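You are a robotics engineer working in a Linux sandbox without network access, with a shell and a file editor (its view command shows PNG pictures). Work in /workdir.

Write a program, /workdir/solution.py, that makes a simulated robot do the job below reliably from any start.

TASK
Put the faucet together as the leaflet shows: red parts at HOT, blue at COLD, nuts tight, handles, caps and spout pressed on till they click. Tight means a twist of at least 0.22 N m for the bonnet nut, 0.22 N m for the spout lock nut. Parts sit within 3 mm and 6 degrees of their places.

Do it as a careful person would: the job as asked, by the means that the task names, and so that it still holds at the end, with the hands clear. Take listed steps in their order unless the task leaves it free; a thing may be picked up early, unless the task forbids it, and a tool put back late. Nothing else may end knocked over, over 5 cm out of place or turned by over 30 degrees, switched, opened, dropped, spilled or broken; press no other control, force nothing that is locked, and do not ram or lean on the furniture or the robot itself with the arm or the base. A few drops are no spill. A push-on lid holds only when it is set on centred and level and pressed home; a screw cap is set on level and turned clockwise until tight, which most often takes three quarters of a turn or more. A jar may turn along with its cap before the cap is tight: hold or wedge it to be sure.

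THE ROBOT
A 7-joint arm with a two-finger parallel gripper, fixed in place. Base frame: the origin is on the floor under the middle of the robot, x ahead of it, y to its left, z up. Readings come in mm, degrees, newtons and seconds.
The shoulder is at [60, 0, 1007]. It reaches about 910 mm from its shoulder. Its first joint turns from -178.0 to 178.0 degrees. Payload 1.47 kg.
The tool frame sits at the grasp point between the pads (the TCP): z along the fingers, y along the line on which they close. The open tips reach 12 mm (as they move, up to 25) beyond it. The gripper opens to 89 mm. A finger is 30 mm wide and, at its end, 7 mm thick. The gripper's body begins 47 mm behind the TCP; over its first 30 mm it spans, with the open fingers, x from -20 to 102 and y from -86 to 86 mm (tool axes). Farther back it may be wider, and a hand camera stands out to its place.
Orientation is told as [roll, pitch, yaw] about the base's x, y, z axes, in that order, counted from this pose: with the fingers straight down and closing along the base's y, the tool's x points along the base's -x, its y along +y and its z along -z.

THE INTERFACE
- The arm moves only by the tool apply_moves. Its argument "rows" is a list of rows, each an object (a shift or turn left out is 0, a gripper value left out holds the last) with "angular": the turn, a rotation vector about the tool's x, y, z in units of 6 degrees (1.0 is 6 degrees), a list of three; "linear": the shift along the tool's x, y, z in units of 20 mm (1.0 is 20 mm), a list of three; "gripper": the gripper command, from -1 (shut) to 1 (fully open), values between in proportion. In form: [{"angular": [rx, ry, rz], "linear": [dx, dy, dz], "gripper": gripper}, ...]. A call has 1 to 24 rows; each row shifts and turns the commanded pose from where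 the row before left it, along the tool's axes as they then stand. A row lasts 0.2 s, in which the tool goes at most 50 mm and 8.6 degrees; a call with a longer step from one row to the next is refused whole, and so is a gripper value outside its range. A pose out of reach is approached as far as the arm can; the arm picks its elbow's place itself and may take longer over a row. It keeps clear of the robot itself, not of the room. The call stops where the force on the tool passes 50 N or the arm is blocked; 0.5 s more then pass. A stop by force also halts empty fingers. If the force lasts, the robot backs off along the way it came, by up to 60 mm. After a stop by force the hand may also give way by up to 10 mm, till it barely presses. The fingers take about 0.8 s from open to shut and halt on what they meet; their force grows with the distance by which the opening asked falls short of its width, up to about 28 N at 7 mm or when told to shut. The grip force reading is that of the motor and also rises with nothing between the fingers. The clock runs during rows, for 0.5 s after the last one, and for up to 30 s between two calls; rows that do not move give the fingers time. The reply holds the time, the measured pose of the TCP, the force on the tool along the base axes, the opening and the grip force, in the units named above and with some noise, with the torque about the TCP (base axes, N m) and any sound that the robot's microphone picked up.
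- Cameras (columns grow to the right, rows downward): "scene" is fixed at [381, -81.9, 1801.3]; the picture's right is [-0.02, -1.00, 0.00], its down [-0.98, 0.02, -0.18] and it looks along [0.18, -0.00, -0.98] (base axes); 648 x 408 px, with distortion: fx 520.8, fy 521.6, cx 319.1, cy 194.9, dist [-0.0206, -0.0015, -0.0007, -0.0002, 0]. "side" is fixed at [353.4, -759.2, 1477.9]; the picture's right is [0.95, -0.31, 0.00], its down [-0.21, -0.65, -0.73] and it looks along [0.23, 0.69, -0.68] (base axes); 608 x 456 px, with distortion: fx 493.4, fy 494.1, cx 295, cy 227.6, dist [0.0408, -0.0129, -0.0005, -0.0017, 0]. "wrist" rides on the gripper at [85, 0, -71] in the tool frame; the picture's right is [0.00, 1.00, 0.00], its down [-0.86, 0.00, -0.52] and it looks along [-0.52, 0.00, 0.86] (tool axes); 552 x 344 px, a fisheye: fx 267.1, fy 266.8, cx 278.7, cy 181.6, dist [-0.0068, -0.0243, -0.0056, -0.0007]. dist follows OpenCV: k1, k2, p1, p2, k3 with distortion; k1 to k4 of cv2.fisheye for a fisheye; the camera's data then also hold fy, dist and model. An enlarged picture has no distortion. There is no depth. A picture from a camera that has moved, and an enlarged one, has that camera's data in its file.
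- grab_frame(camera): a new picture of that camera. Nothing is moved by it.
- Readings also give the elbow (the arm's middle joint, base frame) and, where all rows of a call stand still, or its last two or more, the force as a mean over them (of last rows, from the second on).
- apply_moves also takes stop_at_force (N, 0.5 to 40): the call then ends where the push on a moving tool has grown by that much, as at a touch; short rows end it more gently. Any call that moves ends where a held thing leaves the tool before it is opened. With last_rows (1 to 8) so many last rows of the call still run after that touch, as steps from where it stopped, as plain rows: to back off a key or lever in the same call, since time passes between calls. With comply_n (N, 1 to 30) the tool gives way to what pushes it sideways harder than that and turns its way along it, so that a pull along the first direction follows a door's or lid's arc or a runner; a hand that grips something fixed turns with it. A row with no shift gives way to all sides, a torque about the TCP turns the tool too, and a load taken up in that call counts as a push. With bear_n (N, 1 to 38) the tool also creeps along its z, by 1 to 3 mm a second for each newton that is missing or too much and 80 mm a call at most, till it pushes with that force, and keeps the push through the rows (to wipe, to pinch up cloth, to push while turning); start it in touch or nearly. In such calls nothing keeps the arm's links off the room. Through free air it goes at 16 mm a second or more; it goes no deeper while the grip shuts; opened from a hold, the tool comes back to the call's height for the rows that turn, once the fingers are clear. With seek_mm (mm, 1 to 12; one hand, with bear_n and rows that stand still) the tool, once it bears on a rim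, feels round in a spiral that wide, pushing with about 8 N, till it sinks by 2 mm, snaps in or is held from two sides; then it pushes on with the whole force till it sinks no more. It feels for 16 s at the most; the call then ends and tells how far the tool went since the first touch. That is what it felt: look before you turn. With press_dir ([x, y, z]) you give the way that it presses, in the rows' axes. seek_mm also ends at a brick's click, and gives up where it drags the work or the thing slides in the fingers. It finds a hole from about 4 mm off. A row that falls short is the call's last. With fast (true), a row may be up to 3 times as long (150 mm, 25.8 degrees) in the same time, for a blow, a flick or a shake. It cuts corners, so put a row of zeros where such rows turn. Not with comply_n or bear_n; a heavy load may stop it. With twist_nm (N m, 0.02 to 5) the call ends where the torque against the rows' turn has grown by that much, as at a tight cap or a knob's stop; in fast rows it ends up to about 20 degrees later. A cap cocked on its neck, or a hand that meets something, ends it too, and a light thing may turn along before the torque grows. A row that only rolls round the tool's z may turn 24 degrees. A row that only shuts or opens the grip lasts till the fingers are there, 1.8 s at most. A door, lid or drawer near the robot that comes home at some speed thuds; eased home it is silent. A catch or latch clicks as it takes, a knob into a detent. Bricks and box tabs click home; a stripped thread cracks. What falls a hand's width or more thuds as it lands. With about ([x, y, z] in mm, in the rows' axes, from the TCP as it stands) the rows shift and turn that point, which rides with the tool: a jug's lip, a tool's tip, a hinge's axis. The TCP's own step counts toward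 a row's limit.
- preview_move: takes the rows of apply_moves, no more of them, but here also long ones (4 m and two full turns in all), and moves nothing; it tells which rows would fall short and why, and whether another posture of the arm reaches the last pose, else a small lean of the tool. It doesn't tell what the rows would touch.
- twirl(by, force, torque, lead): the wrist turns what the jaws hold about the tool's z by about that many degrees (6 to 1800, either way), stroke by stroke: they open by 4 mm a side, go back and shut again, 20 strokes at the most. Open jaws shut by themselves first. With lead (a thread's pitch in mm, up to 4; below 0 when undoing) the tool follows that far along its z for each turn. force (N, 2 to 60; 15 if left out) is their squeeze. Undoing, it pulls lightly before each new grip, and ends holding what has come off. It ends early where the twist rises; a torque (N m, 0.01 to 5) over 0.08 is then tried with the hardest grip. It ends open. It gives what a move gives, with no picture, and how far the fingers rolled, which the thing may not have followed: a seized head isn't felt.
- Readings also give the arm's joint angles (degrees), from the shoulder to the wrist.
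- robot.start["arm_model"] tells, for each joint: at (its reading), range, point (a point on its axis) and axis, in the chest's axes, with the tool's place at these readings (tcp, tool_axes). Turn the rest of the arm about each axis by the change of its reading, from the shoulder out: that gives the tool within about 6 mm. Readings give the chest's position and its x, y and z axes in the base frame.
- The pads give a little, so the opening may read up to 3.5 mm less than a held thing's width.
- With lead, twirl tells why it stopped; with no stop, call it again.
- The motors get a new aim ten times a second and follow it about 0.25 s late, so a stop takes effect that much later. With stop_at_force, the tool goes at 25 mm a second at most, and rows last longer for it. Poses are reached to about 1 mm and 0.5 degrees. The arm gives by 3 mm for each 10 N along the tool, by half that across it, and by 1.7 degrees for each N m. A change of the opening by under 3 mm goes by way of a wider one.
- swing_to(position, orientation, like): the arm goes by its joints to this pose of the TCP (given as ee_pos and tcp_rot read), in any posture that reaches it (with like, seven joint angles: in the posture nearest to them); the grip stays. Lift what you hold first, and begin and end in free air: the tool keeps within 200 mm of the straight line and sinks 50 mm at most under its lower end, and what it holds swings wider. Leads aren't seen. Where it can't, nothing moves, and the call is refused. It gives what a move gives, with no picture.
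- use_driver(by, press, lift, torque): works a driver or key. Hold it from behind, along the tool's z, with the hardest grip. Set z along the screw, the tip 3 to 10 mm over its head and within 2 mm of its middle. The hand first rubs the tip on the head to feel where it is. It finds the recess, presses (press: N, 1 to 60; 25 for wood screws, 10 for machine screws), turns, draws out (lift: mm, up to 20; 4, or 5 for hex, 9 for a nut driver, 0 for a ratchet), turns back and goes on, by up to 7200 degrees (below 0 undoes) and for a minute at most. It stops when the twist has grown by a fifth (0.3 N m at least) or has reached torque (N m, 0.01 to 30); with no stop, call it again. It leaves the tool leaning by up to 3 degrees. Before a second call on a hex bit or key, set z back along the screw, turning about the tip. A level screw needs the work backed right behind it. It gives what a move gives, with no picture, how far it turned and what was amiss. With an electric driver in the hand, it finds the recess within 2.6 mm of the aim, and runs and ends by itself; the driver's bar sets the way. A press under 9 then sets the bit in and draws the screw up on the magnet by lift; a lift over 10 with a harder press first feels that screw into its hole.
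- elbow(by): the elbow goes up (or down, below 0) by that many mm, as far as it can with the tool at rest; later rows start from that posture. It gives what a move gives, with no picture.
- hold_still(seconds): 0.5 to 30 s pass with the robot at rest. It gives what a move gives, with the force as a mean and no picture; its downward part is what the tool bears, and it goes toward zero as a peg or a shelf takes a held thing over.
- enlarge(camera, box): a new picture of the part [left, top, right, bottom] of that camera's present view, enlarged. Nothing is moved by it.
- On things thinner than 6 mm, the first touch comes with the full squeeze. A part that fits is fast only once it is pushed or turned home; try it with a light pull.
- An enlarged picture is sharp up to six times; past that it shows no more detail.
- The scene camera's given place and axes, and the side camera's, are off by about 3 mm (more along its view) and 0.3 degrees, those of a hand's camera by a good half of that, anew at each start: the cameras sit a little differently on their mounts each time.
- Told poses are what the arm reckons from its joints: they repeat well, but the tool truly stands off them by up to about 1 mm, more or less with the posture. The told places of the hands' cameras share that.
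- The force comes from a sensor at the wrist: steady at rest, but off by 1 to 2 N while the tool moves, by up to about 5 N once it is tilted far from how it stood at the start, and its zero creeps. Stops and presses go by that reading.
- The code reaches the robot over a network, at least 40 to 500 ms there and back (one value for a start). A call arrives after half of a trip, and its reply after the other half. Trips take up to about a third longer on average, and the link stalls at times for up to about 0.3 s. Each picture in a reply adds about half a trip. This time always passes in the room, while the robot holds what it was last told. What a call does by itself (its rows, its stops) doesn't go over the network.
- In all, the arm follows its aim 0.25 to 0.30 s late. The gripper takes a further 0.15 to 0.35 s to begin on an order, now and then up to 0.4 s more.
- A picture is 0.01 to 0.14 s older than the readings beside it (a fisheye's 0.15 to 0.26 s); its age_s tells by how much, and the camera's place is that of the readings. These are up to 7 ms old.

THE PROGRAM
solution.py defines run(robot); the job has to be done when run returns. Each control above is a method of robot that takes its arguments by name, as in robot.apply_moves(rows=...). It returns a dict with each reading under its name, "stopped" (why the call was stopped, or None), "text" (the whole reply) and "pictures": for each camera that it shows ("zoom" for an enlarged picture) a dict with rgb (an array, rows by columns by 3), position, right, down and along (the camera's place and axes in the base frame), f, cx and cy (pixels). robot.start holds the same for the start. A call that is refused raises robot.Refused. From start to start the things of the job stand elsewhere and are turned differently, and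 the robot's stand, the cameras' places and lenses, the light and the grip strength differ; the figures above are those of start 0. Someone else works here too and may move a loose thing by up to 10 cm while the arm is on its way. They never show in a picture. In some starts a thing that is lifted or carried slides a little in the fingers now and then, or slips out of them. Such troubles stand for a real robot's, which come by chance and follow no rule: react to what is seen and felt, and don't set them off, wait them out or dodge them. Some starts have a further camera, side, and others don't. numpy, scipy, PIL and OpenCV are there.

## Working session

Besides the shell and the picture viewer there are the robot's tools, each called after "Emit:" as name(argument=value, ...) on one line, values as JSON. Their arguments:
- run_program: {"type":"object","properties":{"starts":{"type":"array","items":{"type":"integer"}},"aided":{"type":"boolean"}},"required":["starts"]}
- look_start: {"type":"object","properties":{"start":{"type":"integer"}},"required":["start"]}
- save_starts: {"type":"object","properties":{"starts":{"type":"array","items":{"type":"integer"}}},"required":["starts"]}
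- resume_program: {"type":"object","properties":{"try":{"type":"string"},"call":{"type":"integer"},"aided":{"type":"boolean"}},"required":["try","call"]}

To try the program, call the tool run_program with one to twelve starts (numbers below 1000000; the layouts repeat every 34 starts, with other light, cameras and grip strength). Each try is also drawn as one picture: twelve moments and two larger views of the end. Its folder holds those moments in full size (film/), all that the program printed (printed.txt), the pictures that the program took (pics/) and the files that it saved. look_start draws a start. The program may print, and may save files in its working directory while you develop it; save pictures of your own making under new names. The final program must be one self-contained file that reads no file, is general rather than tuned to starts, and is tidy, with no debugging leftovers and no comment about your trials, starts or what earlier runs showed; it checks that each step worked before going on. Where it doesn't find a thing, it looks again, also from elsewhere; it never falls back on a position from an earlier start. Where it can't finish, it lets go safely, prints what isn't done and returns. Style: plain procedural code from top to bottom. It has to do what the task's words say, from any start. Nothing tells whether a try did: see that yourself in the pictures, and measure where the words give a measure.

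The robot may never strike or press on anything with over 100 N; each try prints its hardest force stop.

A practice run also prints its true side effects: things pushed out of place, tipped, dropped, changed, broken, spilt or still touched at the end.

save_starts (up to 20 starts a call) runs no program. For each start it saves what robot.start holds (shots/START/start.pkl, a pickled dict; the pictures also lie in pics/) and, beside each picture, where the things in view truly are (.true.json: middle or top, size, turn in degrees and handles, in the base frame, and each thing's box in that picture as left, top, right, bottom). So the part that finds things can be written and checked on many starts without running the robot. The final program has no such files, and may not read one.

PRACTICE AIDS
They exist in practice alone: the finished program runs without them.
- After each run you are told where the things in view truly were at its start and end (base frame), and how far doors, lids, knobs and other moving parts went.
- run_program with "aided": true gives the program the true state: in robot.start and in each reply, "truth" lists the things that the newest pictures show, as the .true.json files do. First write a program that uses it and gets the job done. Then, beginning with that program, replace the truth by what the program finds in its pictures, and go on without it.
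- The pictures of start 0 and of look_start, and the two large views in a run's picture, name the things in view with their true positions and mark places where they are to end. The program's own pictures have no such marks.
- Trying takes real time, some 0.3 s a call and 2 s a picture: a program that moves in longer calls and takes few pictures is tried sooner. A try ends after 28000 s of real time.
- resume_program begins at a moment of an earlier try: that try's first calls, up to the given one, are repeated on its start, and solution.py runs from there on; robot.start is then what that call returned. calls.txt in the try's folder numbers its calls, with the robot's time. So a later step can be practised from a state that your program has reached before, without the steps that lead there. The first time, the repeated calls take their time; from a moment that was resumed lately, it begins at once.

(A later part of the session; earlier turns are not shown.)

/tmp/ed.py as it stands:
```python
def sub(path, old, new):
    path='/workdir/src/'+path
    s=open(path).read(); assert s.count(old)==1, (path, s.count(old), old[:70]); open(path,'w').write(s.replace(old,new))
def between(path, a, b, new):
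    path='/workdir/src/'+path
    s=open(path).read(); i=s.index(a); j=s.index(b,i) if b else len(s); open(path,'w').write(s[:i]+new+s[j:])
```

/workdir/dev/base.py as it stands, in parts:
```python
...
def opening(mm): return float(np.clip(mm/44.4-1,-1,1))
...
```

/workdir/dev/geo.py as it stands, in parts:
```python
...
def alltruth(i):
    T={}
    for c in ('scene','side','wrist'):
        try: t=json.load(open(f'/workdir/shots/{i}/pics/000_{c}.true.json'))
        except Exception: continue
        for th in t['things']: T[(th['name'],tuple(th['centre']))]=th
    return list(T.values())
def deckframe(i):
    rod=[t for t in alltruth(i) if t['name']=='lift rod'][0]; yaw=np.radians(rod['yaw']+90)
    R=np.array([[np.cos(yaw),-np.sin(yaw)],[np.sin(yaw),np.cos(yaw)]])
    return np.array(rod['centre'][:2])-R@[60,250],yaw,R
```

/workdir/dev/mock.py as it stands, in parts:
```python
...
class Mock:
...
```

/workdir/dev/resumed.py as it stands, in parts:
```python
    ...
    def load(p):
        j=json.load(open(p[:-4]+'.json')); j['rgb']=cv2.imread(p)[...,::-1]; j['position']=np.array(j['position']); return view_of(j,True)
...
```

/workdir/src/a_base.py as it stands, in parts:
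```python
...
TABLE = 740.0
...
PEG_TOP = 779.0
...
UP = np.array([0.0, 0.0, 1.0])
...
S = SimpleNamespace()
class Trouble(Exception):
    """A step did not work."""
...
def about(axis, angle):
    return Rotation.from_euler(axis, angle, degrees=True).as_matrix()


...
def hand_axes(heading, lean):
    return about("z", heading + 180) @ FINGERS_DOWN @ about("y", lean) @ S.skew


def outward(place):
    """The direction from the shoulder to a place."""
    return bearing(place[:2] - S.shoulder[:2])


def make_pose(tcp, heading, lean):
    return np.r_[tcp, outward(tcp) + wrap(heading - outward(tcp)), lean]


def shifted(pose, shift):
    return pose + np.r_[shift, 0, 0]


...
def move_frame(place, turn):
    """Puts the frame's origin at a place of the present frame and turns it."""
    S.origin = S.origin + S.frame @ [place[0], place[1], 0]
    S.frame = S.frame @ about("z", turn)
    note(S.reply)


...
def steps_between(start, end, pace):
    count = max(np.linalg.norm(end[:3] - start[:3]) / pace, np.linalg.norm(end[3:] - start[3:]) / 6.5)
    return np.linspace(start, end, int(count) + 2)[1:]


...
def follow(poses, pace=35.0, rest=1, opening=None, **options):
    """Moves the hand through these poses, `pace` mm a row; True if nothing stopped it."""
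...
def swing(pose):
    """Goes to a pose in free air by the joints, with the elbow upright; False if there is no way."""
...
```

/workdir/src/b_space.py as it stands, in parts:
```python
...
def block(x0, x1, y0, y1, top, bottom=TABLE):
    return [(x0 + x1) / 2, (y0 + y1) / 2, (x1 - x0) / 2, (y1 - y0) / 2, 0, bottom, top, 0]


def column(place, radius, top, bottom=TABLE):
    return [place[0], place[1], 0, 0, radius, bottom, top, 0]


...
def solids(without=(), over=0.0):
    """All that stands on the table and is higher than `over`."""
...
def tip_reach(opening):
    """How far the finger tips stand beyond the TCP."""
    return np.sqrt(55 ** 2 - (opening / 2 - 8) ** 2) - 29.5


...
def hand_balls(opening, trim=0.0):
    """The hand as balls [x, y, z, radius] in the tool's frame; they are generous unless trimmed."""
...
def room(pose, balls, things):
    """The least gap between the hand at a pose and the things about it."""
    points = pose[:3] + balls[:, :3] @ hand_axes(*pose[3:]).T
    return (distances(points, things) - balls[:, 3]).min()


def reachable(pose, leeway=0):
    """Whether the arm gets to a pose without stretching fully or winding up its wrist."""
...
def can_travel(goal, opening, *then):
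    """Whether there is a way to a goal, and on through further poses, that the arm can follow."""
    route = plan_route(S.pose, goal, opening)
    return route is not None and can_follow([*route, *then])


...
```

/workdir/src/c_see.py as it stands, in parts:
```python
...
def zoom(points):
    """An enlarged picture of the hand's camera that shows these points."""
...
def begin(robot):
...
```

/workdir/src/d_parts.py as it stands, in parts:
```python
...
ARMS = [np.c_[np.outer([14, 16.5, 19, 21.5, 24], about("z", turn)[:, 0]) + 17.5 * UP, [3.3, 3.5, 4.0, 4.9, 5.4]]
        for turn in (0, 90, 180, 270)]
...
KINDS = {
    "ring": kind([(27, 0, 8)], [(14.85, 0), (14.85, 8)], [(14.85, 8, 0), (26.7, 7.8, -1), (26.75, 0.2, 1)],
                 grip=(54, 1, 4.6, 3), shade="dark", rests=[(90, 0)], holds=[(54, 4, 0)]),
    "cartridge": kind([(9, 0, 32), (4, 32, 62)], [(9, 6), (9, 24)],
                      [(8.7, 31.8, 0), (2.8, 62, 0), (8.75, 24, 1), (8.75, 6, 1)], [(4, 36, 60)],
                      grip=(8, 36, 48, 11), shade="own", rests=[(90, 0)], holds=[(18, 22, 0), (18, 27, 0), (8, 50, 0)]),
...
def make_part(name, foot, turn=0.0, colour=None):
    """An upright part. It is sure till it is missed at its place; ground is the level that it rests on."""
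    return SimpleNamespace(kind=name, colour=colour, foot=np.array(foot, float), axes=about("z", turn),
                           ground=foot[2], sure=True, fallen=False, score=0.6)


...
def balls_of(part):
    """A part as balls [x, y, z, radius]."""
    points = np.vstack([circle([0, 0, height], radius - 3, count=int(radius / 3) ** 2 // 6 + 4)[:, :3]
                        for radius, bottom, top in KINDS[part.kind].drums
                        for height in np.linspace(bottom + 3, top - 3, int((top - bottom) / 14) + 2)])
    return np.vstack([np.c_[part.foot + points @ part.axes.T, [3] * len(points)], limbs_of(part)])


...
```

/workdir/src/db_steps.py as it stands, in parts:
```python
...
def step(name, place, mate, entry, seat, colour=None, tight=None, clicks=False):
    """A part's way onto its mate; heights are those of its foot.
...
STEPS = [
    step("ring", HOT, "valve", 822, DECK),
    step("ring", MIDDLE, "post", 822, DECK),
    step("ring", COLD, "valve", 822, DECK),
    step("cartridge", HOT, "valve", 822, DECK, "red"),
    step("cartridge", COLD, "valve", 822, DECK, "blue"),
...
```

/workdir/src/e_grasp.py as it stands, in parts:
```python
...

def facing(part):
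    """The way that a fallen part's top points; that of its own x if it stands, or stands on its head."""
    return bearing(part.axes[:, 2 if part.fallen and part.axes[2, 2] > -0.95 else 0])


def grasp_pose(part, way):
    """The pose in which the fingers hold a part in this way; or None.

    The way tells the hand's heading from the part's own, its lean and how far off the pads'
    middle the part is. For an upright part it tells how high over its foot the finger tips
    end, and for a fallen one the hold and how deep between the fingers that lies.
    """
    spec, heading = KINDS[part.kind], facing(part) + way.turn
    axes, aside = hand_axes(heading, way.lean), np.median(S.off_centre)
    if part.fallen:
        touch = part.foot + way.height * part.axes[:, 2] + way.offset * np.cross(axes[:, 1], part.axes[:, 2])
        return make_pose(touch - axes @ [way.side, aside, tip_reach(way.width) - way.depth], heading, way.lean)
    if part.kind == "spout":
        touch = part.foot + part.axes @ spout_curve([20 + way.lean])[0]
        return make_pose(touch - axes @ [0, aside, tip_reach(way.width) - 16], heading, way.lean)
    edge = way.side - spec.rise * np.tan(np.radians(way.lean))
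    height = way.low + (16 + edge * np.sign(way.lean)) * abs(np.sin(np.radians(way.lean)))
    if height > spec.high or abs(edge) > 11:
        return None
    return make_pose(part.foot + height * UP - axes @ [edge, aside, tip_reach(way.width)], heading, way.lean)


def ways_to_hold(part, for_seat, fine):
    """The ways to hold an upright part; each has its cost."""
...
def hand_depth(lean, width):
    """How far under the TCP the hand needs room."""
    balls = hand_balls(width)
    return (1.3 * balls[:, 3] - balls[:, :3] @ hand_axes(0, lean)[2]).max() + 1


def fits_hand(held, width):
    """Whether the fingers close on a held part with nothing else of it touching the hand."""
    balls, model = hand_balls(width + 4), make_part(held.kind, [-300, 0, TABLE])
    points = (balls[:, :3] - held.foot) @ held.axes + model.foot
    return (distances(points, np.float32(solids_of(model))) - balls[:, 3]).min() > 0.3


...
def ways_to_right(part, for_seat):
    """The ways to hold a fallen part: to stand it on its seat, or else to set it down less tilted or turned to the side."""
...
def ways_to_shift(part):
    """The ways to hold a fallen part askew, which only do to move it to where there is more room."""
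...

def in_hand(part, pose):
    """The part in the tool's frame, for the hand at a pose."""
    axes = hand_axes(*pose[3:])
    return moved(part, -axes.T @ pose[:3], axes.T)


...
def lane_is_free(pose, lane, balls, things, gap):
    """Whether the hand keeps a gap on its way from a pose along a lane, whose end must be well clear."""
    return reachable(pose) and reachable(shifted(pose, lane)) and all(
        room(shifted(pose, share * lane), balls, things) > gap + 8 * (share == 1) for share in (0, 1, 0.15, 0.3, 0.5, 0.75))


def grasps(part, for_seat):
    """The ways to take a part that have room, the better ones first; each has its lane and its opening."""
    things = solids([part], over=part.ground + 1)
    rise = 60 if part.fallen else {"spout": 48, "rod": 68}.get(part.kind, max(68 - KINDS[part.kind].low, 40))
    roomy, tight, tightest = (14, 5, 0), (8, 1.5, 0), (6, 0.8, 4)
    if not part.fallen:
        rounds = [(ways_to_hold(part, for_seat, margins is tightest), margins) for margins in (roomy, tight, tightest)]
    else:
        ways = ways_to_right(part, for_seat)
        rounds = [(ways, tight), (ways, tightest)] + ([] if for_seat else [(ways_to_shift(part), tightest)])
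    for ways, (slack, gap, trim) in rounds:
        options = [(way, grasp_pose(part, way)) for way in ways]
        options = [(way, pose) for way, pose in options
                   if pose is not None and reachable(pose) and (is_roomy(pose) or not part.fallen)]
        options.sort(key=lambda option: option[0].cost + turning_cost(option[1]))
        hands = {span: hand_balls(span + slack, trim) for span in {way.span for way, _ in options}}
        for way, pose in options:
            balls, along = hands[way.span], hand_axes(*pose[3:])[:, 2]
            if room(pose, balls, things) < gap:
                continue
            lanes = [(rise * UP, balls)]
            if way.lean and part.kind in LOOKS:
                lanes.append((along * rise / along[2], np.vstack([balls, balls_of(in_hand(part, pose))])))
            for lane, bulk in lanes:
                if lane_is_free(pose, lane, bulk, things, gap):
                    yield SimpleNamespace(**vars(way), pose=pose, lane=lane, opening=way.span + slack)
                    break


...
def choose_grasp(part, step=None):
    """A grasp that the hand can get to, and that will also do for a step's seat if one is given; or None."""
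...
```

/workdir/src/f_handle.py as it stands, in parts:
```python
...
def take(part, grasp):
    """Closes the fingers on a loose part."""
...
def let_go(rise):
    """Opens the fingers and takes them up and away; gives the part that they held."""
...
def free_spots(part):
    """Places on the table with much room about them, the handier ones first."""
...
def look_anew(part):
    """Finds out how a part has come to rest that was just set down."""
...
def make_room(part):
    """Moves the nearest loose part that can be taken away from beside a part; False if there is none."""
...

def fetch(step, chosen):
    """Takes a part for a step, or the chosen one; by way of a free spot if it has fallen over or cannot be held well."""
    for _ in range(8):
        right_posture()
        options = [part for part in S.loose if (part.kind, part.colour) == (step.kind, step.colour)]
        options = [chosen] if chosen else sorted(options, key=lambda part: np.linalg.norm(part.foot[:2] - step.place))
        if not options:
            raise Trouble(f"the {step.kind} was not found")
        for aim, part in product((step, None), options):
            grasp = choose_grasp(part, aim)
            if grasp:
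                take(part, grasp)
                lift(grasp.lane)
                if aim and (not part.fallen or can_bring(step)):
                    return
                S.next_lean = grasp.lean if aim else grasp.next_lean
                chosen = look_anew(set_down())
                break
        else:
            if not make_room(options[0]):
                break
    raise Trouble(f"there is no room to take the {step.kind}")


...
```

```bash
cd /workdir; cat > /tmp/t_gap.py <<'E'
import sys; sys.path.insert(0,'/workdir/dev')
exec(open('/workdir/dev/mock.py').read())
import geo
def state(deckxy, yaw, hx, hy, ht, nfit=12, extra=()):
    m=Mock(0); begin(m); move_frame(np.array([*deckxy,0.]), yaw)
    swing(make_pose(np.array([-150, 0, 1080.0]), outward(np.zeros(3)), 10))
    S.fitted=[make_part(s.kind, np.r_[s.place, s.tight or s.seat], colour=s.colour) for s in STEPS[:nfit]]
    x,y=60,250
    S.stands=[block(x - 130, x + 19, y - 22.5, y + 22.5, 763), block(x - 17, x + 18, y - 17, y + 17, 791),column((55,-250),24,748),column((55,-250),9,PEG_TOP)]
    h=make_part('handle',[hx,hy,740],ht)
    S.loose=[h,make_part('spout',[55,-250,748]),make_part('rod',[60,250,744]),*extra]
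    S.off_centre=[0]
    return h
if __name__=='__main__':
  for args in (((626,315),45,0,-173.6,-7),((315,-626),-45,-15,-173,-56)):
    h=state(*args); print(args, S.shoulder, outward(h.foot))
    things = solids([h], over=741)
    out=[]
    for turn,lean,side in product(range(0,360,45), range(-48,61,6), (0,-5,5,-9,9)):
        width = 56 if turn % 90 == 0 else 43.2
        way=SimpleNamespace(turn=turn,lean=lean,side=side,width=width,span=width,low=1.5)
        p=grasp_pose(h,way)
        if p is None: continue
        out.append((room(p,hand_balls(width+6,4),things),turn,lean,side,reachable(p),p))
    out.sort(key=lambda o:-o[0])
    for o in out[:8]: print(o)
    print('reachable'); 
    for o in [o for o in out if o[4]][:6]: print(o)
E
python3 /tmp/t_gap.py; ls runs/077_start28/pics | head -30; ls runs/077_start31/film
```

```text
((626, 315), 45, 0, -173.6, -7) [-623.   177.5 1007. ] -29.404417089503575
(np.float64(-2.35693359375), 135, 0, 5, np.False_, array([   3.1, -177.5,  765.3,  128. ,    0. ]))
(np.float64(-2.35693359375), 135, 0, 9, np.False_, array([   5.5, -180.7,  765.3,  128. ,    0. ]))
(np.float64(-2.843158721923828), 90, -12, 0, np.True_, array([   0.3, -171.4,  766.1,   83. ,  -12. ]))
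(np.float64(-2.90972900390625), 135, -6, 9, np.True_, array([   4.7, -179.6,  766.8,  128. ,   -6. ]))
(np.float64(-3.46722412109375), 135, -6, 5, np.True_, array([   2.2, -176.5,  766.8,  128. ,   -6. ]))
(np.float64(-3.85577392578125), 90, -12, -5, np.True_, array([   0.9, -166.5,  766.1,   83. ,  -12. ]))
(np.float64(-3.88275146484375), 90, -6, -9, np.True_, array([   1.2, -163.6,  764.8,   83. ,   -6. ]))
(np.float64(-4.15704345703125), 135, 0, 0, np.False_, array([   0. , -173.6,  765.3,  128. ,    0. ]))
reachable
(np.float64(-2.843158721923828), 90, -12, 0, np.True_, array([   0.3, -171.4,  766.1,   83. ,  -12. ]))
(np.float64(-2.90972900390625), 135, -6, 9, np.True_, array([   4.7, -179.6,  766.8,  128. ,   -6. ]))
(np.float64(-3.46722412109375), 135, -6, 5, np.True_, array([   2.2, -176.5,  766.8,  128. ,   -6. ]))
(np.float64(-3.85577392578125), 90, -12, -5, np.True_, array([   0.9, -166.5,  766.1,   83. ,  -12. ]))
(np.float64(-3.88275146484375), 90, -6, -9, np.True_, array([   1.2, -163.6,  764.8,   83. ,   -6. ]))
(np.float64(-4.37276611328125), 45, 0, 9, np.True_, array([  -7.1, -179.1,  765.3,   38. ,    0. ]))
((315, -626), -45, -15, -173, -56) [-623.   262.3 1007. ] -35.60493667819097
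(np.float64(-2.7747802734375), 180, 0, 5, np.False_, array([ -12.2, -177.1,  763.2,  124. ,    0. ]))
(np.float64(-2.7747802734375), 180, 0, 9, np.False_, array([ -10. , -180.5,  763.2,  124. ,    0. ]))
(np.float64(-3.44708251953125), 135, -12, -5, np.False_, array([ -13.6, -165.6,  768.1,   79. ,  -12. ]))
(np.float64(-3.8542938232421875), 315, -12, -9, np.False_, array([ -17.2, -184.3,  768.1, -101. ,  -12. ]))
(np.float64(-3.88275146484375), 180, -6, 9, np.False_, array([ -10.6, -179.5,  764.8,  124. ,   -6. ]))
(np.float64(-4.037921905517578), 135, -6, -9, np.False_, array([ -13. , -162.9,  766.8,   79. ,   -6. ]))
(np.float64(-4.41778564453125), 90, 0, 9, np.False_, array([ -22.5, -178. ,  763.2,   34. ,    0. ]))
(np.float64(-4.41778564453125), 270, 0, -9, np.False_, array([ -22.5, -178. ,  763.2, -146. ,    0. ]))
reachable
(np.float64(-8.518630981445312), 90, 54, 5, np.True_, array([ -24.6, -179.5,  767.2,   34. ,   54. ]))
(np.float64(-8.6607666015625), 90, 48, 5, np.True_, array([ -24.4, -179.3,  767.9,   34. ,   48. ]))
(np.float64(-8.6607666015625), 270, -48, -5, np.True_, array([ -24.4, -179.3,  767.9, -146. ,  -48. ]))
(np.float64(-9.102590560913086), 180, -12, 5, np.True_, array([ -13.5, -175.2,  766.1,  124. ,  -12. ]))
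(np.float64(-9.398696899414062), 45, 48, 5, np.True_, array([ -27.6, -170.5,  769.3,  -11. ,   48. ]))
(np.float64(-9.398696899414062), 225, -48, -5, np.True_, array([ -27.6, -170.5,  769.3, -191. ,  -48. ]))
000_scene.json
000_scene.png
000_side.json
000_side.png
000_wrist.json
000_wrist.png
002_wrist.json
002_wrist.png
003_scene.json
003_scene.png
008_wrist.json
008_wrist.png
009_zoom.json
009_zoom.png
013_zoom.json
013_zoom.png
018_zoom.json
018_zoom.png
022_zoom.json
022_zoom.png
025_zoom.json
025_zoom.png
029_zoom.json
029_zoom.png
032_zoom.json
032_zoom.png
036_zoom.json
036_zoom.png
039_zoom.json
039_zoom.png
00_0s.png
01_21s.png
02_62s.png
03_86s.png
04_113s.png
05_165s.png
06_209s.png
07_388s.png
08_551s.png
09_773s.png
10_1058s.png
11_1133s.png
```

View /workdir/runs/077_start31/film.png

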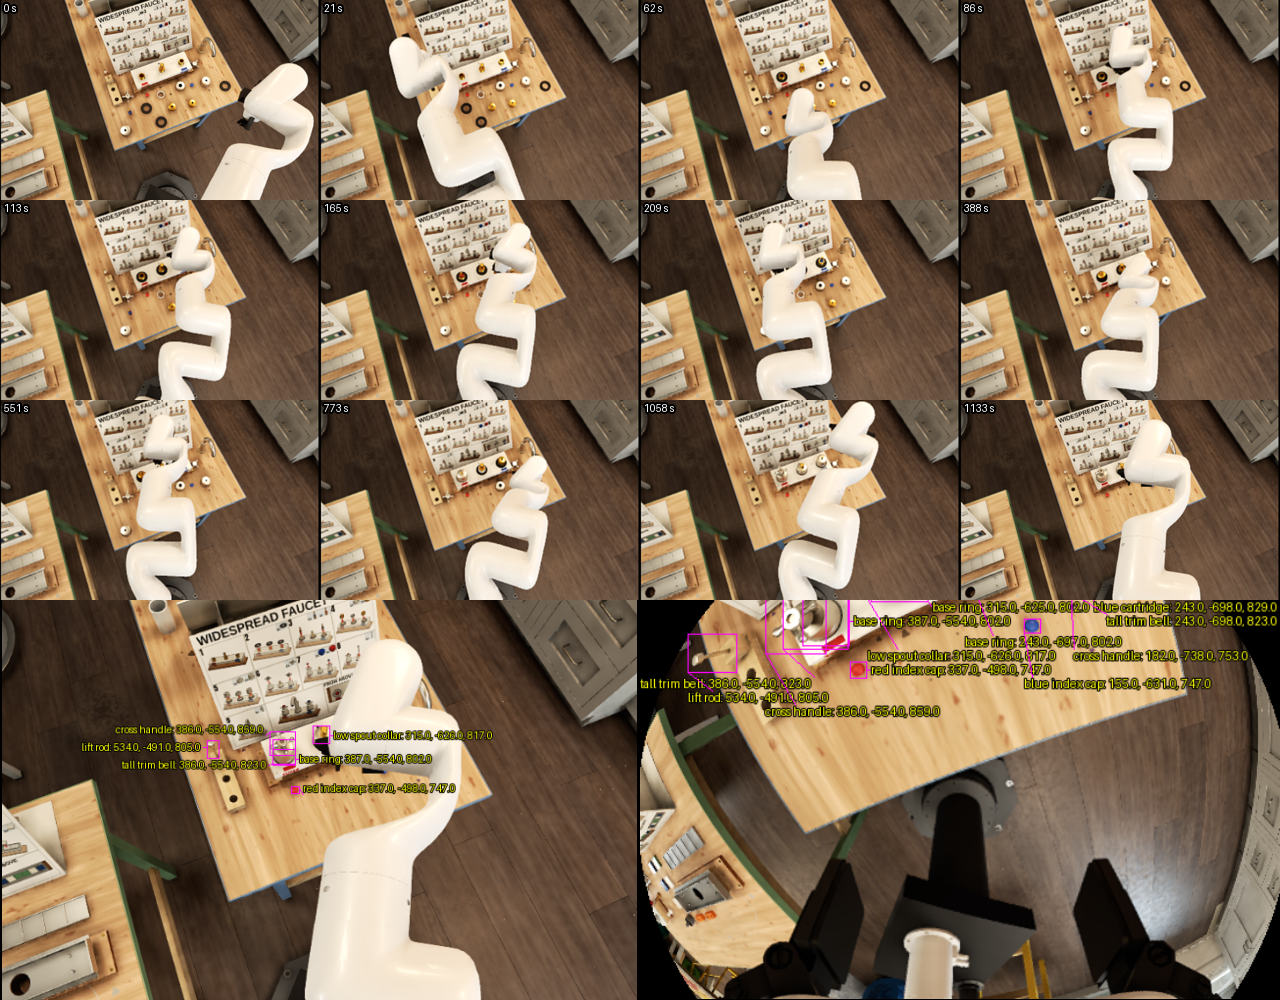

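```bash
cd /workdir; cat > /tmp/t_pick.py <<'E'
import sys,json,glob,cv2,numpy as np
outs=[]
for run,p in (('077_start28',np.array([749,192,753.])),('077_start31',np.array([182,-738,753.]))):
    best=[]
    for f in sorted(glob.glob(f'/workdir/runs/{run}/pics/*zoom.json')):
        j=json.load(open(f)); d=p-np.array(j['position']); z=d@np.array(j['along'])
        if z<=0: continue
        u=j['f']*(d@np.array(j['right']))/z+j['cx']; v=j['f']*(d@np.array(j['down']))/z+j['cy']
        im=None
        w,h=2*j['cx'],2*j['cy']
        im=cv2.imread(f[:-5]+'.png'); h,w=im.shape[:2]
        if 40<u<w-40 and 40<v<h-40: best.append((j['f']/z,f,u,v))
    best.sort(key=lambda b:-b[0]); print([(round(b[0],1),b[1][-13:]) for b in best[:8]])
    for s,f,u,v in (best[0],best[min(3,len(best)-1)]):
        im=cv2.imread(f[:-5]+'.png'); r=int(110*s)
        im=cv2.copyMakeBorder(im,r,r,r,r,0); outs.append(cv2.resize(im[int(v):int(v)+2*r,int(u):int(u)+2*r],(450,450),interpolation=cv2.INTER_CUBIC))
cv2.imwrite('/workdir/pics/m.png',np.vstack([np.hstack(outs[:2]),np.hstack(outs[2:])]))
E
python3 /tmp/t_pick.py
```

```text
[(np.float64(1.6), '412_zoom.json'), (np.float64(1.6), '032_zoom.json'), (np.float64(1.6), '467_zoom.json'), (np.float64(1.6), '430_zoom.json'), (np.float64(1.6), '356_zoom.json'), (np.float64(1.6), '375_zoom.json'), (np.float64(1.6), '393_zoom.json'), (np.float64(1.6), '449_zoom.json')]
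[(np.float64(1.6), '031_zoom.json'), (np.float64(1.6), '348_zoom.json'), (np.float64(1.6), '555_zoom.json'), (np.float64(1.6), '518_zoom.json'), (np.float64(1.6), '481_zoom.json'), (np.float64(1.6), '536_zoom.json'), (np.float64(1.6), '463_zoom.json'), (np.float64(1.6), '445_zoom.json')]
```

View /workdir/pics/m.png

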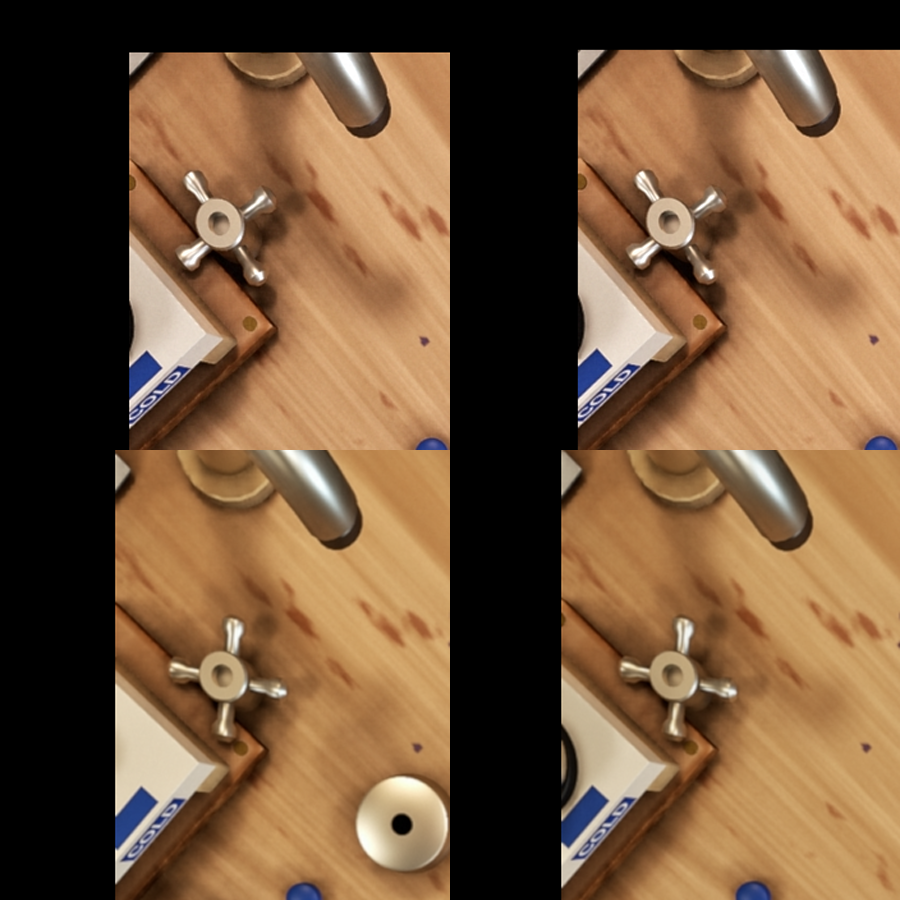

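```bash
cd /workdir; cat > /tmp/t_gap2.py <<'E'
exec(open('/tmp/t_gap.py').read().split("if __name__")[0])
KINDS['handle'].high=30
for args in (((626,315),45,0,-173.6,-7),((315,-626),-45,-15,-173,-56)):
    h=state(*args); print(args, S.shoulder, outward(h.foot))
    things = solids([h], over=741)
    out=[]
    for turn,lean,side,low in product(range(0,360,45), range(-48,61,6), (0,-5,5,-9,9),(1.5,7,12)):
        width = 56 if turn % 90 == 0 else 43.2
        way=SimpleNamespace(turn=turn,lean=lean,side=side,width=width,span=width,low=low)
        p=grasp_pose(h,way)
        if p is None or not reachable(p): continue
        out.append((round(float(room(p,hand_balls(width+6,4),things)),1),turn,lean,side,low,p))
    out.sort(key=lambda o:-o[0])
    for o in out[:8]: print(o)
    # single arm
    out=[]
    for arm,flip,lean,twist,rad in product(range(0,360,90),(0,180),range(-48,61,6),(0,-15,15,-30,30),(22,)):
        heading=facing(h)+arm+flip+twist
        knob=h.foot+about('z',facing(h)+arm)@[rad,0,17.5]
        for side,depth in product((0,-6,6,-11,11),(3,6,10)):
            ax=hand_axes(heading,lean)
            p=make_pose(knob-ax@[side,0,tip_reach(10)-depth],heading,lean)
            if not reachable(p): continue
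            held=in_hand(h,p)
            if p[2]-hand_depth(lean,10)<740: continue
            r=room(p,hand_balls(18,0),things)
            if r>0: out.append((round(float(r),1),arm,flip,twist,lean,side,depth,fits_hand(held,11),p))
    out.sort(key=lambda o:-o[0]); out=[o for o in out if o[7]]; print(len(out))
    for o in out[:5]+[o for o in out if o[3]==0][:5]: print(o)
E
time python3 /tmp/t_gap2.py; grep -n "def hand_axes" -A8 src/a_base.py;  grep -n "def outward" -A5 src/*.py; grep -n "def balls_of" -B12 -A22 src/d_parts.py
```

```text
((626, 315), 45, 0, -173.6, -7) [-623.   177.5 1007. ] -29.404417089503575
(0.7, 135, -6, 9, 12, array([   4.7, -179.6,  777.3,  128. ,   -6. ]))
(-0.9, 90, -12, -5, 12, array([   0.9, -166.5,  776.6,   83. ,  -12. ]))
(-1.0, 90, -18, 5, 12, array([  -0.2, -175. ,  777.6,   83. ,  -18. ]))
(-1.4, 90, -6, -9, 12, array([   1.2, -163.6,  775.3,   83. ,   -6. ]))
(-2.2, 90, -6, -9, 7, array([   1.2, -163.6,  770.3,   83. ,   -6. ]))
(-2.3, 45, 0, 9, 12, array([  -7.1, -179.1,  775.8,   38. ,    0. ]))
(-2.3, 90, -12, -5, 7, array([   0.9, -166.5,  771.6,   83. ,  -12. ]))
(-2.3, 225, 0, -9, 12, array([  -7.1, -179.1,  775.8, -142. ,    0. ]))
15
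(3.1, 0, 0, -30, 12, -11, 3, np.True_, array([  26.7, -180. ,  781.7,  -37. ,   12. ]))
(2.6, 180, 0, 30, -6, -11, 3, np.True_, array([ -34.1, -176.1,  778.6, -157. ,   -6. ]))
(2.6, 180, 180, 30, 6, 11, 3, np.True_, array([ -34.1, -176.1,  778.6,   23. ,    6. ]))
(1.7, 180, 0, 30, -12, -11, 3, np.True_, array([ -36. , -176.9,  777.1, -157. ,  -12. ]))
(1.7, 180, 180, 30, 12, 11, 3, np.True_, array([ -36. , -176.9,  777.1,   23. ,   12. ]))
((315, -626), -45, -15, -173, -56) [-623.   262.3 1007. ] -35.60493667819097
(-6.5, 90, 60, 9, 12, array([ -26.4, -180.7,  776.7,   34. ,   60. ]))
(-7.2, 90, 48, 9, 1.5, array([ -26.6, -180.8,  767.9,   34. ,   48. ]))
(-7.2, 90, 48, 9, 12, array([ -26.6, -180.8,  778.4,   34. ,   48. ]))
(-7.2, 90, 54, 9, 1.5, array([ -26.6, -180.8,  767.2,   34. ,   54. ]))
(-7.2, 90, 60, 9, 7, array([ -26.4, -180.7,  771.7,   34. ,   60. ]))
(-7.2, 270, -48, -9, 1.5, array([ -26.6, -180.8,  767.9, -146. ,  -48. ]))
(-7.6, 90, 48, 9, 7, array([ -26.6, -180.8,  773.4,   34. ,   48. ]))
(-7.7, 315, 24, 0, 12, array([ -14. , -167.9,  780.2, -101. ,   24. ]))
34
(8.5, 270, 180, -15, 54, -6, 3, np.True_, array([ -47.1, -190.1,  775.5,   19. ,   54. ]))
(8.1, 270, 180, -15, 54, 0, 3, np.True_, array([ -50.4, -191.2,  770.7,   19. ,   54. ]))
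(8.0, 270, 180, -15, 60, -6, 3, np.True_, array([ -48.8, -190.6,  773.9,   19. ,   60. ]))
(8.0, 270, 180, -15, 60, -11, 3, np.True_, array([ -46.4, -189.8,  778.2,   19. ,   60. ]))
(7.6, 270, 180, -15, 60, 0, 3, np.True_, array([ -51.6, -191.6,  768.7,   19. ,   60. ]))
(6.2, 270, 180, 0, 60, 0, 3, np.True_, array([ -49.3, -196.2,  768.7,   34. ,   60. ]))
(0.9, 270, 180, 0, 60, -6, 3, np.True_, array([ -46.8, -194.5,  773.9,   34. ,   60. ]))
(0.2, 270, 180, 0, 60, -6, 6, np.True_, array([ -44.7, -193. ,  772.4,   34. ,   60. ]))
55:def hand_axes(heading, lean):
56-    return about("z", heading + 180) @ FINGERS_DOWN @ about("y", lean) @ S.skew
57-
58-
59-def outward(place):
60-    """The direction from the shoulder to a place."""
61-    return bearing(place[:2] - S.shoulder[:2])
62-
63-
src/a_base.py:59:def outward(place):
src/a_base.py-60-    """The direction from the shoulder to a place."""
src/a_base.py-61-    return bearing(place[:2] - S.shoulder[:2])
src/a_base.py-62-
src/a_base.py-63-
src/a_base.py-64-def make_pose(tcp, heading, lean):
102-    return SimpleNamespace(**{**vars(part), "foot": origin + axes @ part.foot, "axes": axes @ part.axes})
103-
104-
105-def middle_of(part):
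106-    return part.foot + part.axes @ KINDS[part.kind].middle
107-
108-
109-def limbs_of(part):
110-    balls = np.vstack([np.zeros((0, 4)), *[limb[::2] for limb in KINDS[part.kind].limbs]])
111-    return np.c_[part.foot + balls[:, :3] @ part.axes.T, balls[:, 3]]
112-
113-
114:def balls_of(part):
115-    """A part as balls [x, y, z, radius]."""
116-    points = np.vstack([circle([0, 0, height], radius - 3, count=int(radius / 3) ** 2 // 6 + 4)[:, :3]
117-                        for radius, bottom, top in KINDS[part.kind].drums
118-                        for height in np.linspace(bottom + 3, top - 3, int((top - bottom) / 14) + 2)])
119-    return np.vstack([np.c_[part.foot + points @ part.axes.T, [3] * len(points)], limbs_of(part)])
120-
121-
122-def top_of(part):
123-    """The point over a part's middle that is as high as the part."""
124-    return np.r_[middle_of(part)[:2], (balls_of(part) @ [0, 0, 1, 1]).max()]
125-
126-
127-def underside(part):
128-    """The height of a part's lowest point."""
129-    x, y, z = part.axes[:, 2]
130-    rims = [part.foot[2] + height * z - radius * np.hypot(x, y)
131-            for radius, *ends in KINDS[part.kind].drums for height in ends]
132-    return min([*rims, *(limbs_of(part) @ [0, 0, 1, -1])])
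133-
134-
135-def resting(name, colour, place, tilt, roll, turn):
136-    """A part that rests with its middle over a place on the ground, its top tilted the way of `turn`."""
real	0m7.629s
user	0m7.728s
sys	0m0.069s
```

```bash
cd /workdir; cat > /tmp/t_gap3.py <<'E'
exec(open('/tmp/t_gap.py').read().split("if __name__")[0])
def opts(h):
    things = solids([h], over=741); out=[]
    hb={0:hand_balls(11+7,0),4:hand_balls(11+7,4)}
    for arm,twist,lean,side,depth in product(range(0,360,90),(0,-15,15,-30,30,-45,45),range(0,67,6),(0,-6,6,-11,11),(3,7)):
        heading=facing(h)+arm+180+twist
        knob=h.foot+about('z',facing(h)+arm)@[23.5,0,17.5]
        ax=hand_axes(heading,lean)
        p=make_pose(knob-ax@[side,0,tip_reach(11)-depth],heading,lean)
        if not reachable(p) or p[2]-hand_depth(lean,11)<740: continue
        r=room(p,hb[4],things)
        if r>0 and fits_hand(in_hand(h,p),11): out.append((round(float(r),1),round(float(room(p,hb[0],things)),1),arm,twist,lean,side,depth,p))
    out.sort(key=lambda o:-o[0]); return out
if __name__=='__main__':
  for args in (((626,315),45,0,-173.6,-7),((315,-626),-45,-15,-173,-56)):
    h=state(*args); print(args); out=opts(h); print(len(out))
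    for o in out[:8]: print(o)
  for x in (-30,-10,10,30):
    print(x,[ (lambda o:(len(o),o[0][0] if o else None))(opts(state((315,-626),-45,x,-173,t))) for t in range(0,90,15)])
E
time python3 /tmp/t_gap3.py
python3 - <<'E'
import re,glob,numpy as np,json,sys
sys.path.insert(0,'/workdir/dev')
import geo
for i in range(20):
    try: o,yaw,R=geo.deckframe(i)
    except Exception as e: continue
    c,s=np.cos(yaw),np.sin(yaw); F=np.array([[c,-s],[s,c]])
    print(i,[tuple(int(v) for v in F.T@(np.array(t['centre'][:2])-o[:2])) for t in geo.alltruth(i) if t['name']=='cross handle'], (F.T@(np.array([60,0])-o[:2])).round())
E
```

```text
((626, 315), 45, 0, -173.6, -7)
21
(4.0, 0.8, 180, 30, 0, 11, 3, array([ -33.5, -175. ,  779.9,   23. ,    0. ]))
(2.8, 2.8, 180, 30, 6, 11, 3, array([ -35.6, -175.9,  778.7,   23. ,    6. ]))
(1.7, 1.5, 180, 30, 12, 11, 3, array([ -37.5, -176.8,  777.2,   23. ,   12. ]))
(1.5, -2.5, 180, 15, 0, 11, 3, array([ -34.2, -172.3,  779.9,    8. ,    0. ]))
(1.2, -1.4, 180, 0, 54, -11, 3, array([ -34.9, -169.3,  779.6,   -7. ,   54. ]))
(1.2, 1.2, 180, 0, 66, -11, 3, array([ -39.2, -168.8,  776.7,   -7. ,   66. ]))
(1.2, 1.2, 180, 15, 48, -11, 3, array([ -32.6, -172. ,  780.7,    8. ,   48. ]))
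(1.2, 1.2, 180, 15, 54, -11, 3, array([ -34.9, -172.4,  779.6,    8. ,   54. ]))
((315, -626), -45, -15, -173, -56)
45
(11.2, 7.2, 270, 0, 60, 0, 3, array([ -50.6, -197. ,  768.7,   34. ,   60. ]))
(9.9, 7.3, 270, -15, 48, 0, 3, array([ -50.3, -191.6,  772.5,   19. ,   48. ]))
(9.9, 9.9, 270, -15, 54, -6, 3, array([ -48.3, -190.9,  775.5,   19. ,   54. ]))
(9.4, 9.4, 270, -15, 54, 0, 3, array([ -51.7, -192.1,  770.7,   19. ,   54. ]))
(9.4, 6.8, 270, -15, 54, -11, 3, array([ -45.5, -189.9,  779.6,   19. ,   54. ]))
(9.3, 9.3, 270, -15, 60, -6, 3, array([ -50. , -191.5,  773.9,   19. ,   60. ]))
(8.9, 8.9, 270, -15, 60, -11, 3, array([ -47.7, -190.7,  778.2,   19. ,   60. ]))
(8.8, 8.8, 270, -15, 60, 0, 3, array([ -52.9, -192.5,  768.7,   19. ,   60. ]))
-30 [(145, 12.7), (124, 15.0), (83, 15.6), (38, 17.1), (67, 19.2), (132, 20.9)]
-10 [(43, 3.4), (89, 5.6), (51, 10.0), (19, 14.1), (7, 15.6), (21, 2.5)]
10 [(11, 1.7), (35, 3.8), (26, 8.4), (7, 10.2), (2, 5.5), (5, 1.2)]
30 [(2, 1.2), (6, 3.0), (5, 5.4), (1, 4.3), (0, None), (0, None)]
0 [(-71, 182), (-115, -103)] [-655.  120.]
1 [(-109, 182), (-103, -166)] [-673.  178.]
2 [(-94, 151), (-122, -257)] [-573.   27.]
3 [(-134, 274), (-98, -198)] [-573.  177.]
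4 [(-140, 199), (-119, -273)] [-572.   77.]
5 [(-66, 172), (-198, -169)] [-673.  127.]
6 [(-61, 194), (-137, -221)] [-572.  227.]
7 [(-39, 177), (-164, -199)] [-573.  177.]
8 [(-87, 180), (-95, -170)] [-622.  177.]
9 [(-113, 225), (-99, -174)] [-673.  178.]
10 [(-116, 171), (-99, -188)] [-573.  177.]
11 [(-111, 224), (-116, -179)] [-523.  127.]
12 [(-9, 182), (-147, -225)] [-673.  127.]
13 [(-138, 273), (-134, -159)] [-573.  128.]
14 [(-45, 188), (-104, -167)] [-573.  128.]
15 [(-113, 195), (-104, -199)] [-572.  227.]
16 [(-76, 179), (-106, -197)] [-673.   77.]
17 [(-104, 177), (-104, -176)] [-622.  177.]
18 [(-94, 177), (-104, -172)] [-622.  177.]
19 [(-110, 153), (-96, -206)] [-673.  178.]
real	0m19.872s
user	0m19.897s
sys	0m0.108s
```

```bash
cd /workdir; cat > /tmp/e1.py <<'E'
exec(open('/tmp/ed.py').read())
sub('e_grasp.py','''    ends, and for a fallen one the hold and how deep between the fingers that lies.
'''.replace('ends,','end,'),'''    end, and for a fallen one, or one taken by a knob, the hold and how deep between the
    fingers that lies.
''')
sub('e_grasp.py','''    if part.fallen:
        touch = part.foot + way.height''','''    if hasattr(way, "knob"):
        touch = part.foot + part.axes @ way.knob
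        return make_pose(touch - axes @ [way.side, aside, tip_reach(way.width) - way.depth], heading, way.lean)
    if part.fallen:
        touch = part.foot + way.height''')
sub('e_grasp.py','''def in_hand(part, pose):''','''def ways_to_pull(part):
    """The ways to pinch an upright handle by the knob of one arm, which only do to slide it along the table."""
    for arm, twist, lean in product(range(4), range(-45, 46, 15), range(0, 67, 6)):
        depth_needed = hand_depth(lean, 11)
        for side, depth in product((0, -6, 6, -11, 11), (3, 7)):
            way = SimpleNamespace(knob=ARMS[arm][-1, :3], turn=90 * arm + 180 + twist, lean=lean, side=side, depth=depth,
                                  width=11, span=11, next_lean=lean, askew=True,
                                  cost=abs(twist) / 10 + lean / 30 + abs(side) / 3 + 10 / depth)
            pose = grasp_pose(part, way)
            if pose[2] - depth_needed > part.ground + 1 and reachable(pose) and fits_hand(in_hand(part, pose), 13):
                yield way


def in_hand(part, pose):''')
between('e_grasp.py','def grasps(part, for_seat):','    for ways, (slack, gap, trim) in rounds:','''def grasps(part, for_seat):
    """The ways to take a part that have room, the better ones first."""
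    if not part.fallen:
        rounds = [(ways_to_hold(part, for_seat, margins is TIGHTEST), margins) for margins in (ROOMY, TIGHT, TIGHTEST)]
    else:
        ways = ways_to_right(part, for_seat)
        rounds = [(ways, TIGHT), (ways, TIGHTEST)] + ([] if for_seat else [(ways_to_shift(part), TIGHTEST)])
    return with_room(part, rounds)


def with_room(part, rounds):
    """Of each round's ways to hold a part, those that keep its margins; each has its pose, lane and opening."""
    things = solids([part], over=part.ground + 1)
    rise = 60 if part.fallen else {"spout": 48, "rod": 68}.get(part.kind, max(68 - KINDS[part.kind].low, 40))
''')
sub('e_grasp.py','''def facing(part):''','''# Margins: by how much the fingers open wider, the gap that the hand keeps, and by how much its model is trimmed.
ROOMY, TIGHT, TIGHTEST = (14, 5, 0), (8, 1.5, 0), (6, 0.8, 4)


def facing(part):''')
sub('f_handle.py','''def fetch(step, chosen):''','''def way_into_open(part, grasp):
    """The shift that slides a part in a grasp to a free spot without touching anything; or None."""
    things, hand = solids([part]), hand_balls(grasp.opening, 4)
    balls = np.vstack([hand, balls_of(in_hand(part, grasp.pose))])
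    least = min(room(grasp.pose, balls, things) - 0.3, 2)
    for shift in free_spots(part)[:200] - part.foot:
        poses = steps_between(grasp.pose, shifted(grasp.pose, shift), 7)
        if all(room(pose, balls, things) > least for pose in poses) and lane_is_free(poses[-1], 60 * UP, hand, things, 5):
            return shift
    return None


def pull_out(part):
    """Slides a handle that stands in a tight corner into the open by one of its knobs, and gives it as it is left."""
    ways = list(ways_to_pull(part)) if part.kind == "handle" and not part.fallen else []
    for grasp in islice(with_room(part, [(ways, margins) for margins in (ROOMY, TIGHT, TIGHTEST)]), 20):
        shift = way_into_open(part, grasp)
        if shift is not None and \\
                can_travel(shifted(grasp.pose, grasp.lane), grasp.opening, grasp.pose, shifted(grasp.pose, shift)):
            take(part, grasp)
            follow([shifted(S.pose, shift + UP)], 5, 0, stop_at_force=8)
            part = let_go(60)
            part.ground, part.sure = TABLE, False
            return part
    raise Trouble(f"there is no room to take the {part.kind}")


def fetch(step, chosen):''')
sub('f_handle.py','''            if not make_room(options[0]):
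                break
    raise Trouble(f"there is no room to take the {step.kind}")''','''            if not make_room(options[0]):
                chosen = look_anew(pull_out(options[0]))
    raise Trouble(f"no good hold on the {step.kind} was found")''')
E
python3 /tmp/e1.py; cat /tmp/ed.py; grep -n "itertools" src/*.py; sed -n '/^def grasps/,/^def seat_heading/p' src/e_grasp.py; sed -n '/^def steps_between/,/^def nudge/p' src/a_base.py; sed -n '/^def can_follow/,/^def [a-z]*(/p' src/a_base.py | head -30
```

```text
def sub(path, old, new):
    path='/workdir/src/'+path
    s=open(path).read(); assert s.count(old)==1, (path, s.count(old), old[:70]); open(path,'w').write(s.replace(old,new))
def between(path, a, b, new):
    path='/workdir/src/'+path
    s=open(path).read(); i=s.index(a); j=s.index(b,i) if b else len(s); open(path,'w').write(s[:i]+new+s[j:])
src/a_base.py:9:from itertools import product
def grasps(part, for_seat):
    """The ways to take a part that have room, the better ones first."""
    if not part.fallen:
        rounds = [(ways_to_hold(part, for_seat, margins is TIGHTEST), margins) for margins in (ROOMY, TIGHT, TIGHTEST)]
    else:
        ways = ways_to_right(part, for_seat)
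        rounds = [(ways, TIGHT), (ways, TIGHTEST)] + ([] if for_seat else [(ways_to_shift(part), TIGHTEST)])
    return with_room(part, rounds)


def with_room(part, rounds):
    """Of each round's ways to hold a part, those that keep its margins; each has its pose, lane and opening."""
    things = solids([part], over=part.ground + 1)
    rise = 60 if part.fallen else {"spout": 48, "rod": 68}.get(part.kind, max(68 - KINDS[part.kind].low, 40))
    for ways, (slack, gap, trim) in rounds:
        options = [(way, grasp_pose(part, way)) for way in ways]
        options = [(way, pose) for way, pose in options
                   if pose is not None and reachable(pose) and (is_roomy(pose) or not part.fallen)]
        options.sort(key=lambda option: option[0].cost + turning_cost(option[1]))
        hands = {span: hand_balls(span + slack, trim) for span in {way.span for way, _ in options}}
        for way, pose in options:
            balls, along = hands[way.span], hand_axes(*pose[3:])[:, 2]
            if room(pose, balls, things) < gap:
                continue
            lanes = [(rise * UP, balls)]
            if way.lean and part.kind in LOOKS:
                lanes.append((along * rise / along[2], np.vstack([balls, balls_of(in_hand(part, pose))])))
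            for lane, bulk in lanes:
                if lane_is_free(pose, lane, bulk, things, gap):
                    yield SimpleNamespace(**vars(way), pose=pose, lane=lane, opening=way.span + slack)
                    break


def seat_heading(held, width, foot, rise, liked=0, without=()):
def steps_between(start, end, pace):
    count = max(np.linalg.norm(end[:3] - start[:3]) / pace, np.linalg.norm(end[3:] - start[3:]) / 6.5)
    return np.linspace(start, end, int(count) + 2)[1:]


def rows_through(poses, widest_turn):
    rows, tcp, axes = [], S.tcp, S.axes
    for pose in poses:
        turn = Rotation.from_matrix(axes.T @ hand_axes(*pose[3:])).as_rotvec(degrees=True)
        turn *= min(1, widest_turn / (np.linalg.norm(turn) + 1e-9))
        rows.append({"linear": (axes.T @ (pose[:3] - tcp) / 20).tolist(), "angular": (turn / 6).tolist()})
        tcp, axes = pose[:3], axes @ Rotation.from_rotvec(turn, degrees=True).as_matrix()
    return rows


def follow(poses, pace=35.0, rest=1, opening=None, **options):
    """Moves the hand through these poses, `pace` mm a row; True if nothing stopped it."""
    steps = np.vstack([steps_between(a, b, pace) for a, b in zip([S.pose, *poses], poses)])
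    rows = rows_through(steps, 8.5) + [{} for _ in range(rest)]
    if opening is not None:
        rows[0]["gripper"] = grip_value(opening)
    return send(rows, **options)


def can_follow(poses):
    """Whether the arm gets through these poses from the posture that it is in."""
    some = [poses[k] for k in np.unique(np.linspace(0, len(poses) - 1, 24).round().astype(int))]
    return "fall short" not in listen(S.robot.preview_move(rows=rows_through(some, 180)))["text"]


def swing(pose):
    """Goes to a pose in free air by the joints, with the elbow upright; False if there is no way."""
    tcp = S.origin + S.frame @ pose[:3]
    turn = Rotation.from_matrix(S.frame @ hand_axes(*pose[3:]) @ FINGERS_DOWN).as_euler("xyz", degrees=True)
    posture = [bearing(tcp - [60, 0, 0]), 0, 0, 100, 0, 70, outward(pose) - pose[3]]
    try:
        note(S.robot.swing_to(position=tcp.tolist(), orientation=turn.tolist(), like=[float(a) for a in posture]))
    except S.robot.Refused:
        return False
    return True


def can_follow(poses):
    """Whether the arm gets through these poses from the posture that it is in."""
    some = [poses[k] for k in np.unique(np.linspace(0, len(poses) - 1, 24).round().astype(int))]
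    return "fall short" not in listen(S.robot.preview_move(rows=rows_through(some, 180)))["text"]


def swing(pose):
```

```bash
cd /workdir; sed -i 's/^from itertools import product/from itertools import islice, product/' src/a_base.py; cat > /tmp/t_gap4.py <<'E'
exec(open('/tmp/t_gap.py').read().split("if __name__")[0])
def plan(h):
    t=time.time()
    if choose_grasp(h): return 'plain'
    ways=list(ways_to_pull(h))
    for grasp in islice(with_room(h, [(ways, m) for m in (ROOMY, TIGHT, TIGHTEST)]), 20):
        shift=way_into_open(h,grasp)
        if shift is not None and can_travel(shifted(grasp.pose, grasp.lane), grasp.opening, grasp.pose, shifted(grasp.pose, shift)):
            return dict(pose=grasp.pose,lane=grasp.lane,side=grasp.side,depth=grasp.depth,open=grasp.opening,shift=shift,t=round(time.time()-t,1))
    return None
for args in (((626,315),45,0,-173.6,-7),((315,-626),-45,-15,-173,-56)):
    print(plan(state(*args)))
for deck,y in ((((315,-626),-45),-173),(((626,315),45),-173),(((626,315),45),-185),(((590,350),45),173)):
  for x in (-30,-10,10,30):
    print(deck,y,x,[ (lambda o:o if not isinstance(o,dict) else 'pull%d'%o['open'])(plan(state(*deck,x,y,t))) for t in range(0,90,15)])
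E
time python3 /tmp/t_gap4.py
```

```text
{'pose': array([ -36.1, -175.9,  778.7,   23. ,    6. ]), 'lane': array([ 0.,  0., 63.]), 'side': 11, 'depth': 3, 'open': 19, 'shift': array([-145. ,    3.6,    0. ]), 't': 1.1}
{'pose': array([ -51. , -197.3,  768.7,   34. ,   60. ]), 'lane': array([-90.5, -61. ,  63. ]), 'side': 0, 'depth': 3, 'open': 19, 'shift': array([-130.,    3.,    0.]), 't': 17.0}
((315, -626), -45) -173 -30 ['pull25', 'pull25', 'pull25', 'pull25', 'pull25', 'pull25']
((315, -626), -45) -173 -10 ['pull19', 'pull19', 'pull25', 'pull19', 'pull19', 'pull19']
((315, -626), -45) -173 10 ['pull17', 'pull19', 'pull19', 'pull19', 'pull19', 'pull17']
((315, -626), -45) -173 30 ['pull17', 'pull17', 'pull17', None, None, None]
((626, 315), 45) -173 -30 ['pull25', 'pull25', 'plain', 'pull25', 'plain', 'plain']
((626, 315), 45) -173 -10 ['pull19', 'pull19', 'pull25', 'pull19', 'pull19', 'pull19']
((626, 315), 45) -173 10 ['pull17', 'pull19', 'pull19', 'pull19', 'pull19', 'pull17']
((626, 315), 45) -173 30 ['pull17', 'pull17', 'pull17', None, None, None]
((626, 315), 45) -185 -30 ['pull25', 'pull25', 'plain', 'pull25', 'plain', 'plain']
((626, 315), 45) -185 -10 ['pull25', None, 'pull25', 'pull25', 'pull19', 'pull19']
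((626, 315), 45) -185 10 ['pull19', 'pull19', 'pull19', 'pull25', 'pull19', 'pull19']
((626, 315), 45) -185 30 ['pull17', 'pull17', 'pull17', 'pull17', None, 'pull17']
((590, 350), 45) 173 -30 ['plain', 'plain', 'plain', 'plain', 'plain', 'plain']
((590, 350), 45) 173 -10 ['plain', 'plain', 'pull25', 'plain', 'plain', 'pull25']
((590, 350), 45) 173 10 ['pull19', 'pull19', 'pull25', 'pull25', 'plain', 'pull25']
((590, 350), 45) 173 30 ['pull19', 'pull17', 'pull19', 'pull25', 'pull25', 'pull25']
real	3m18.190s
user	3m18.020s
sys	0m0.136s
```

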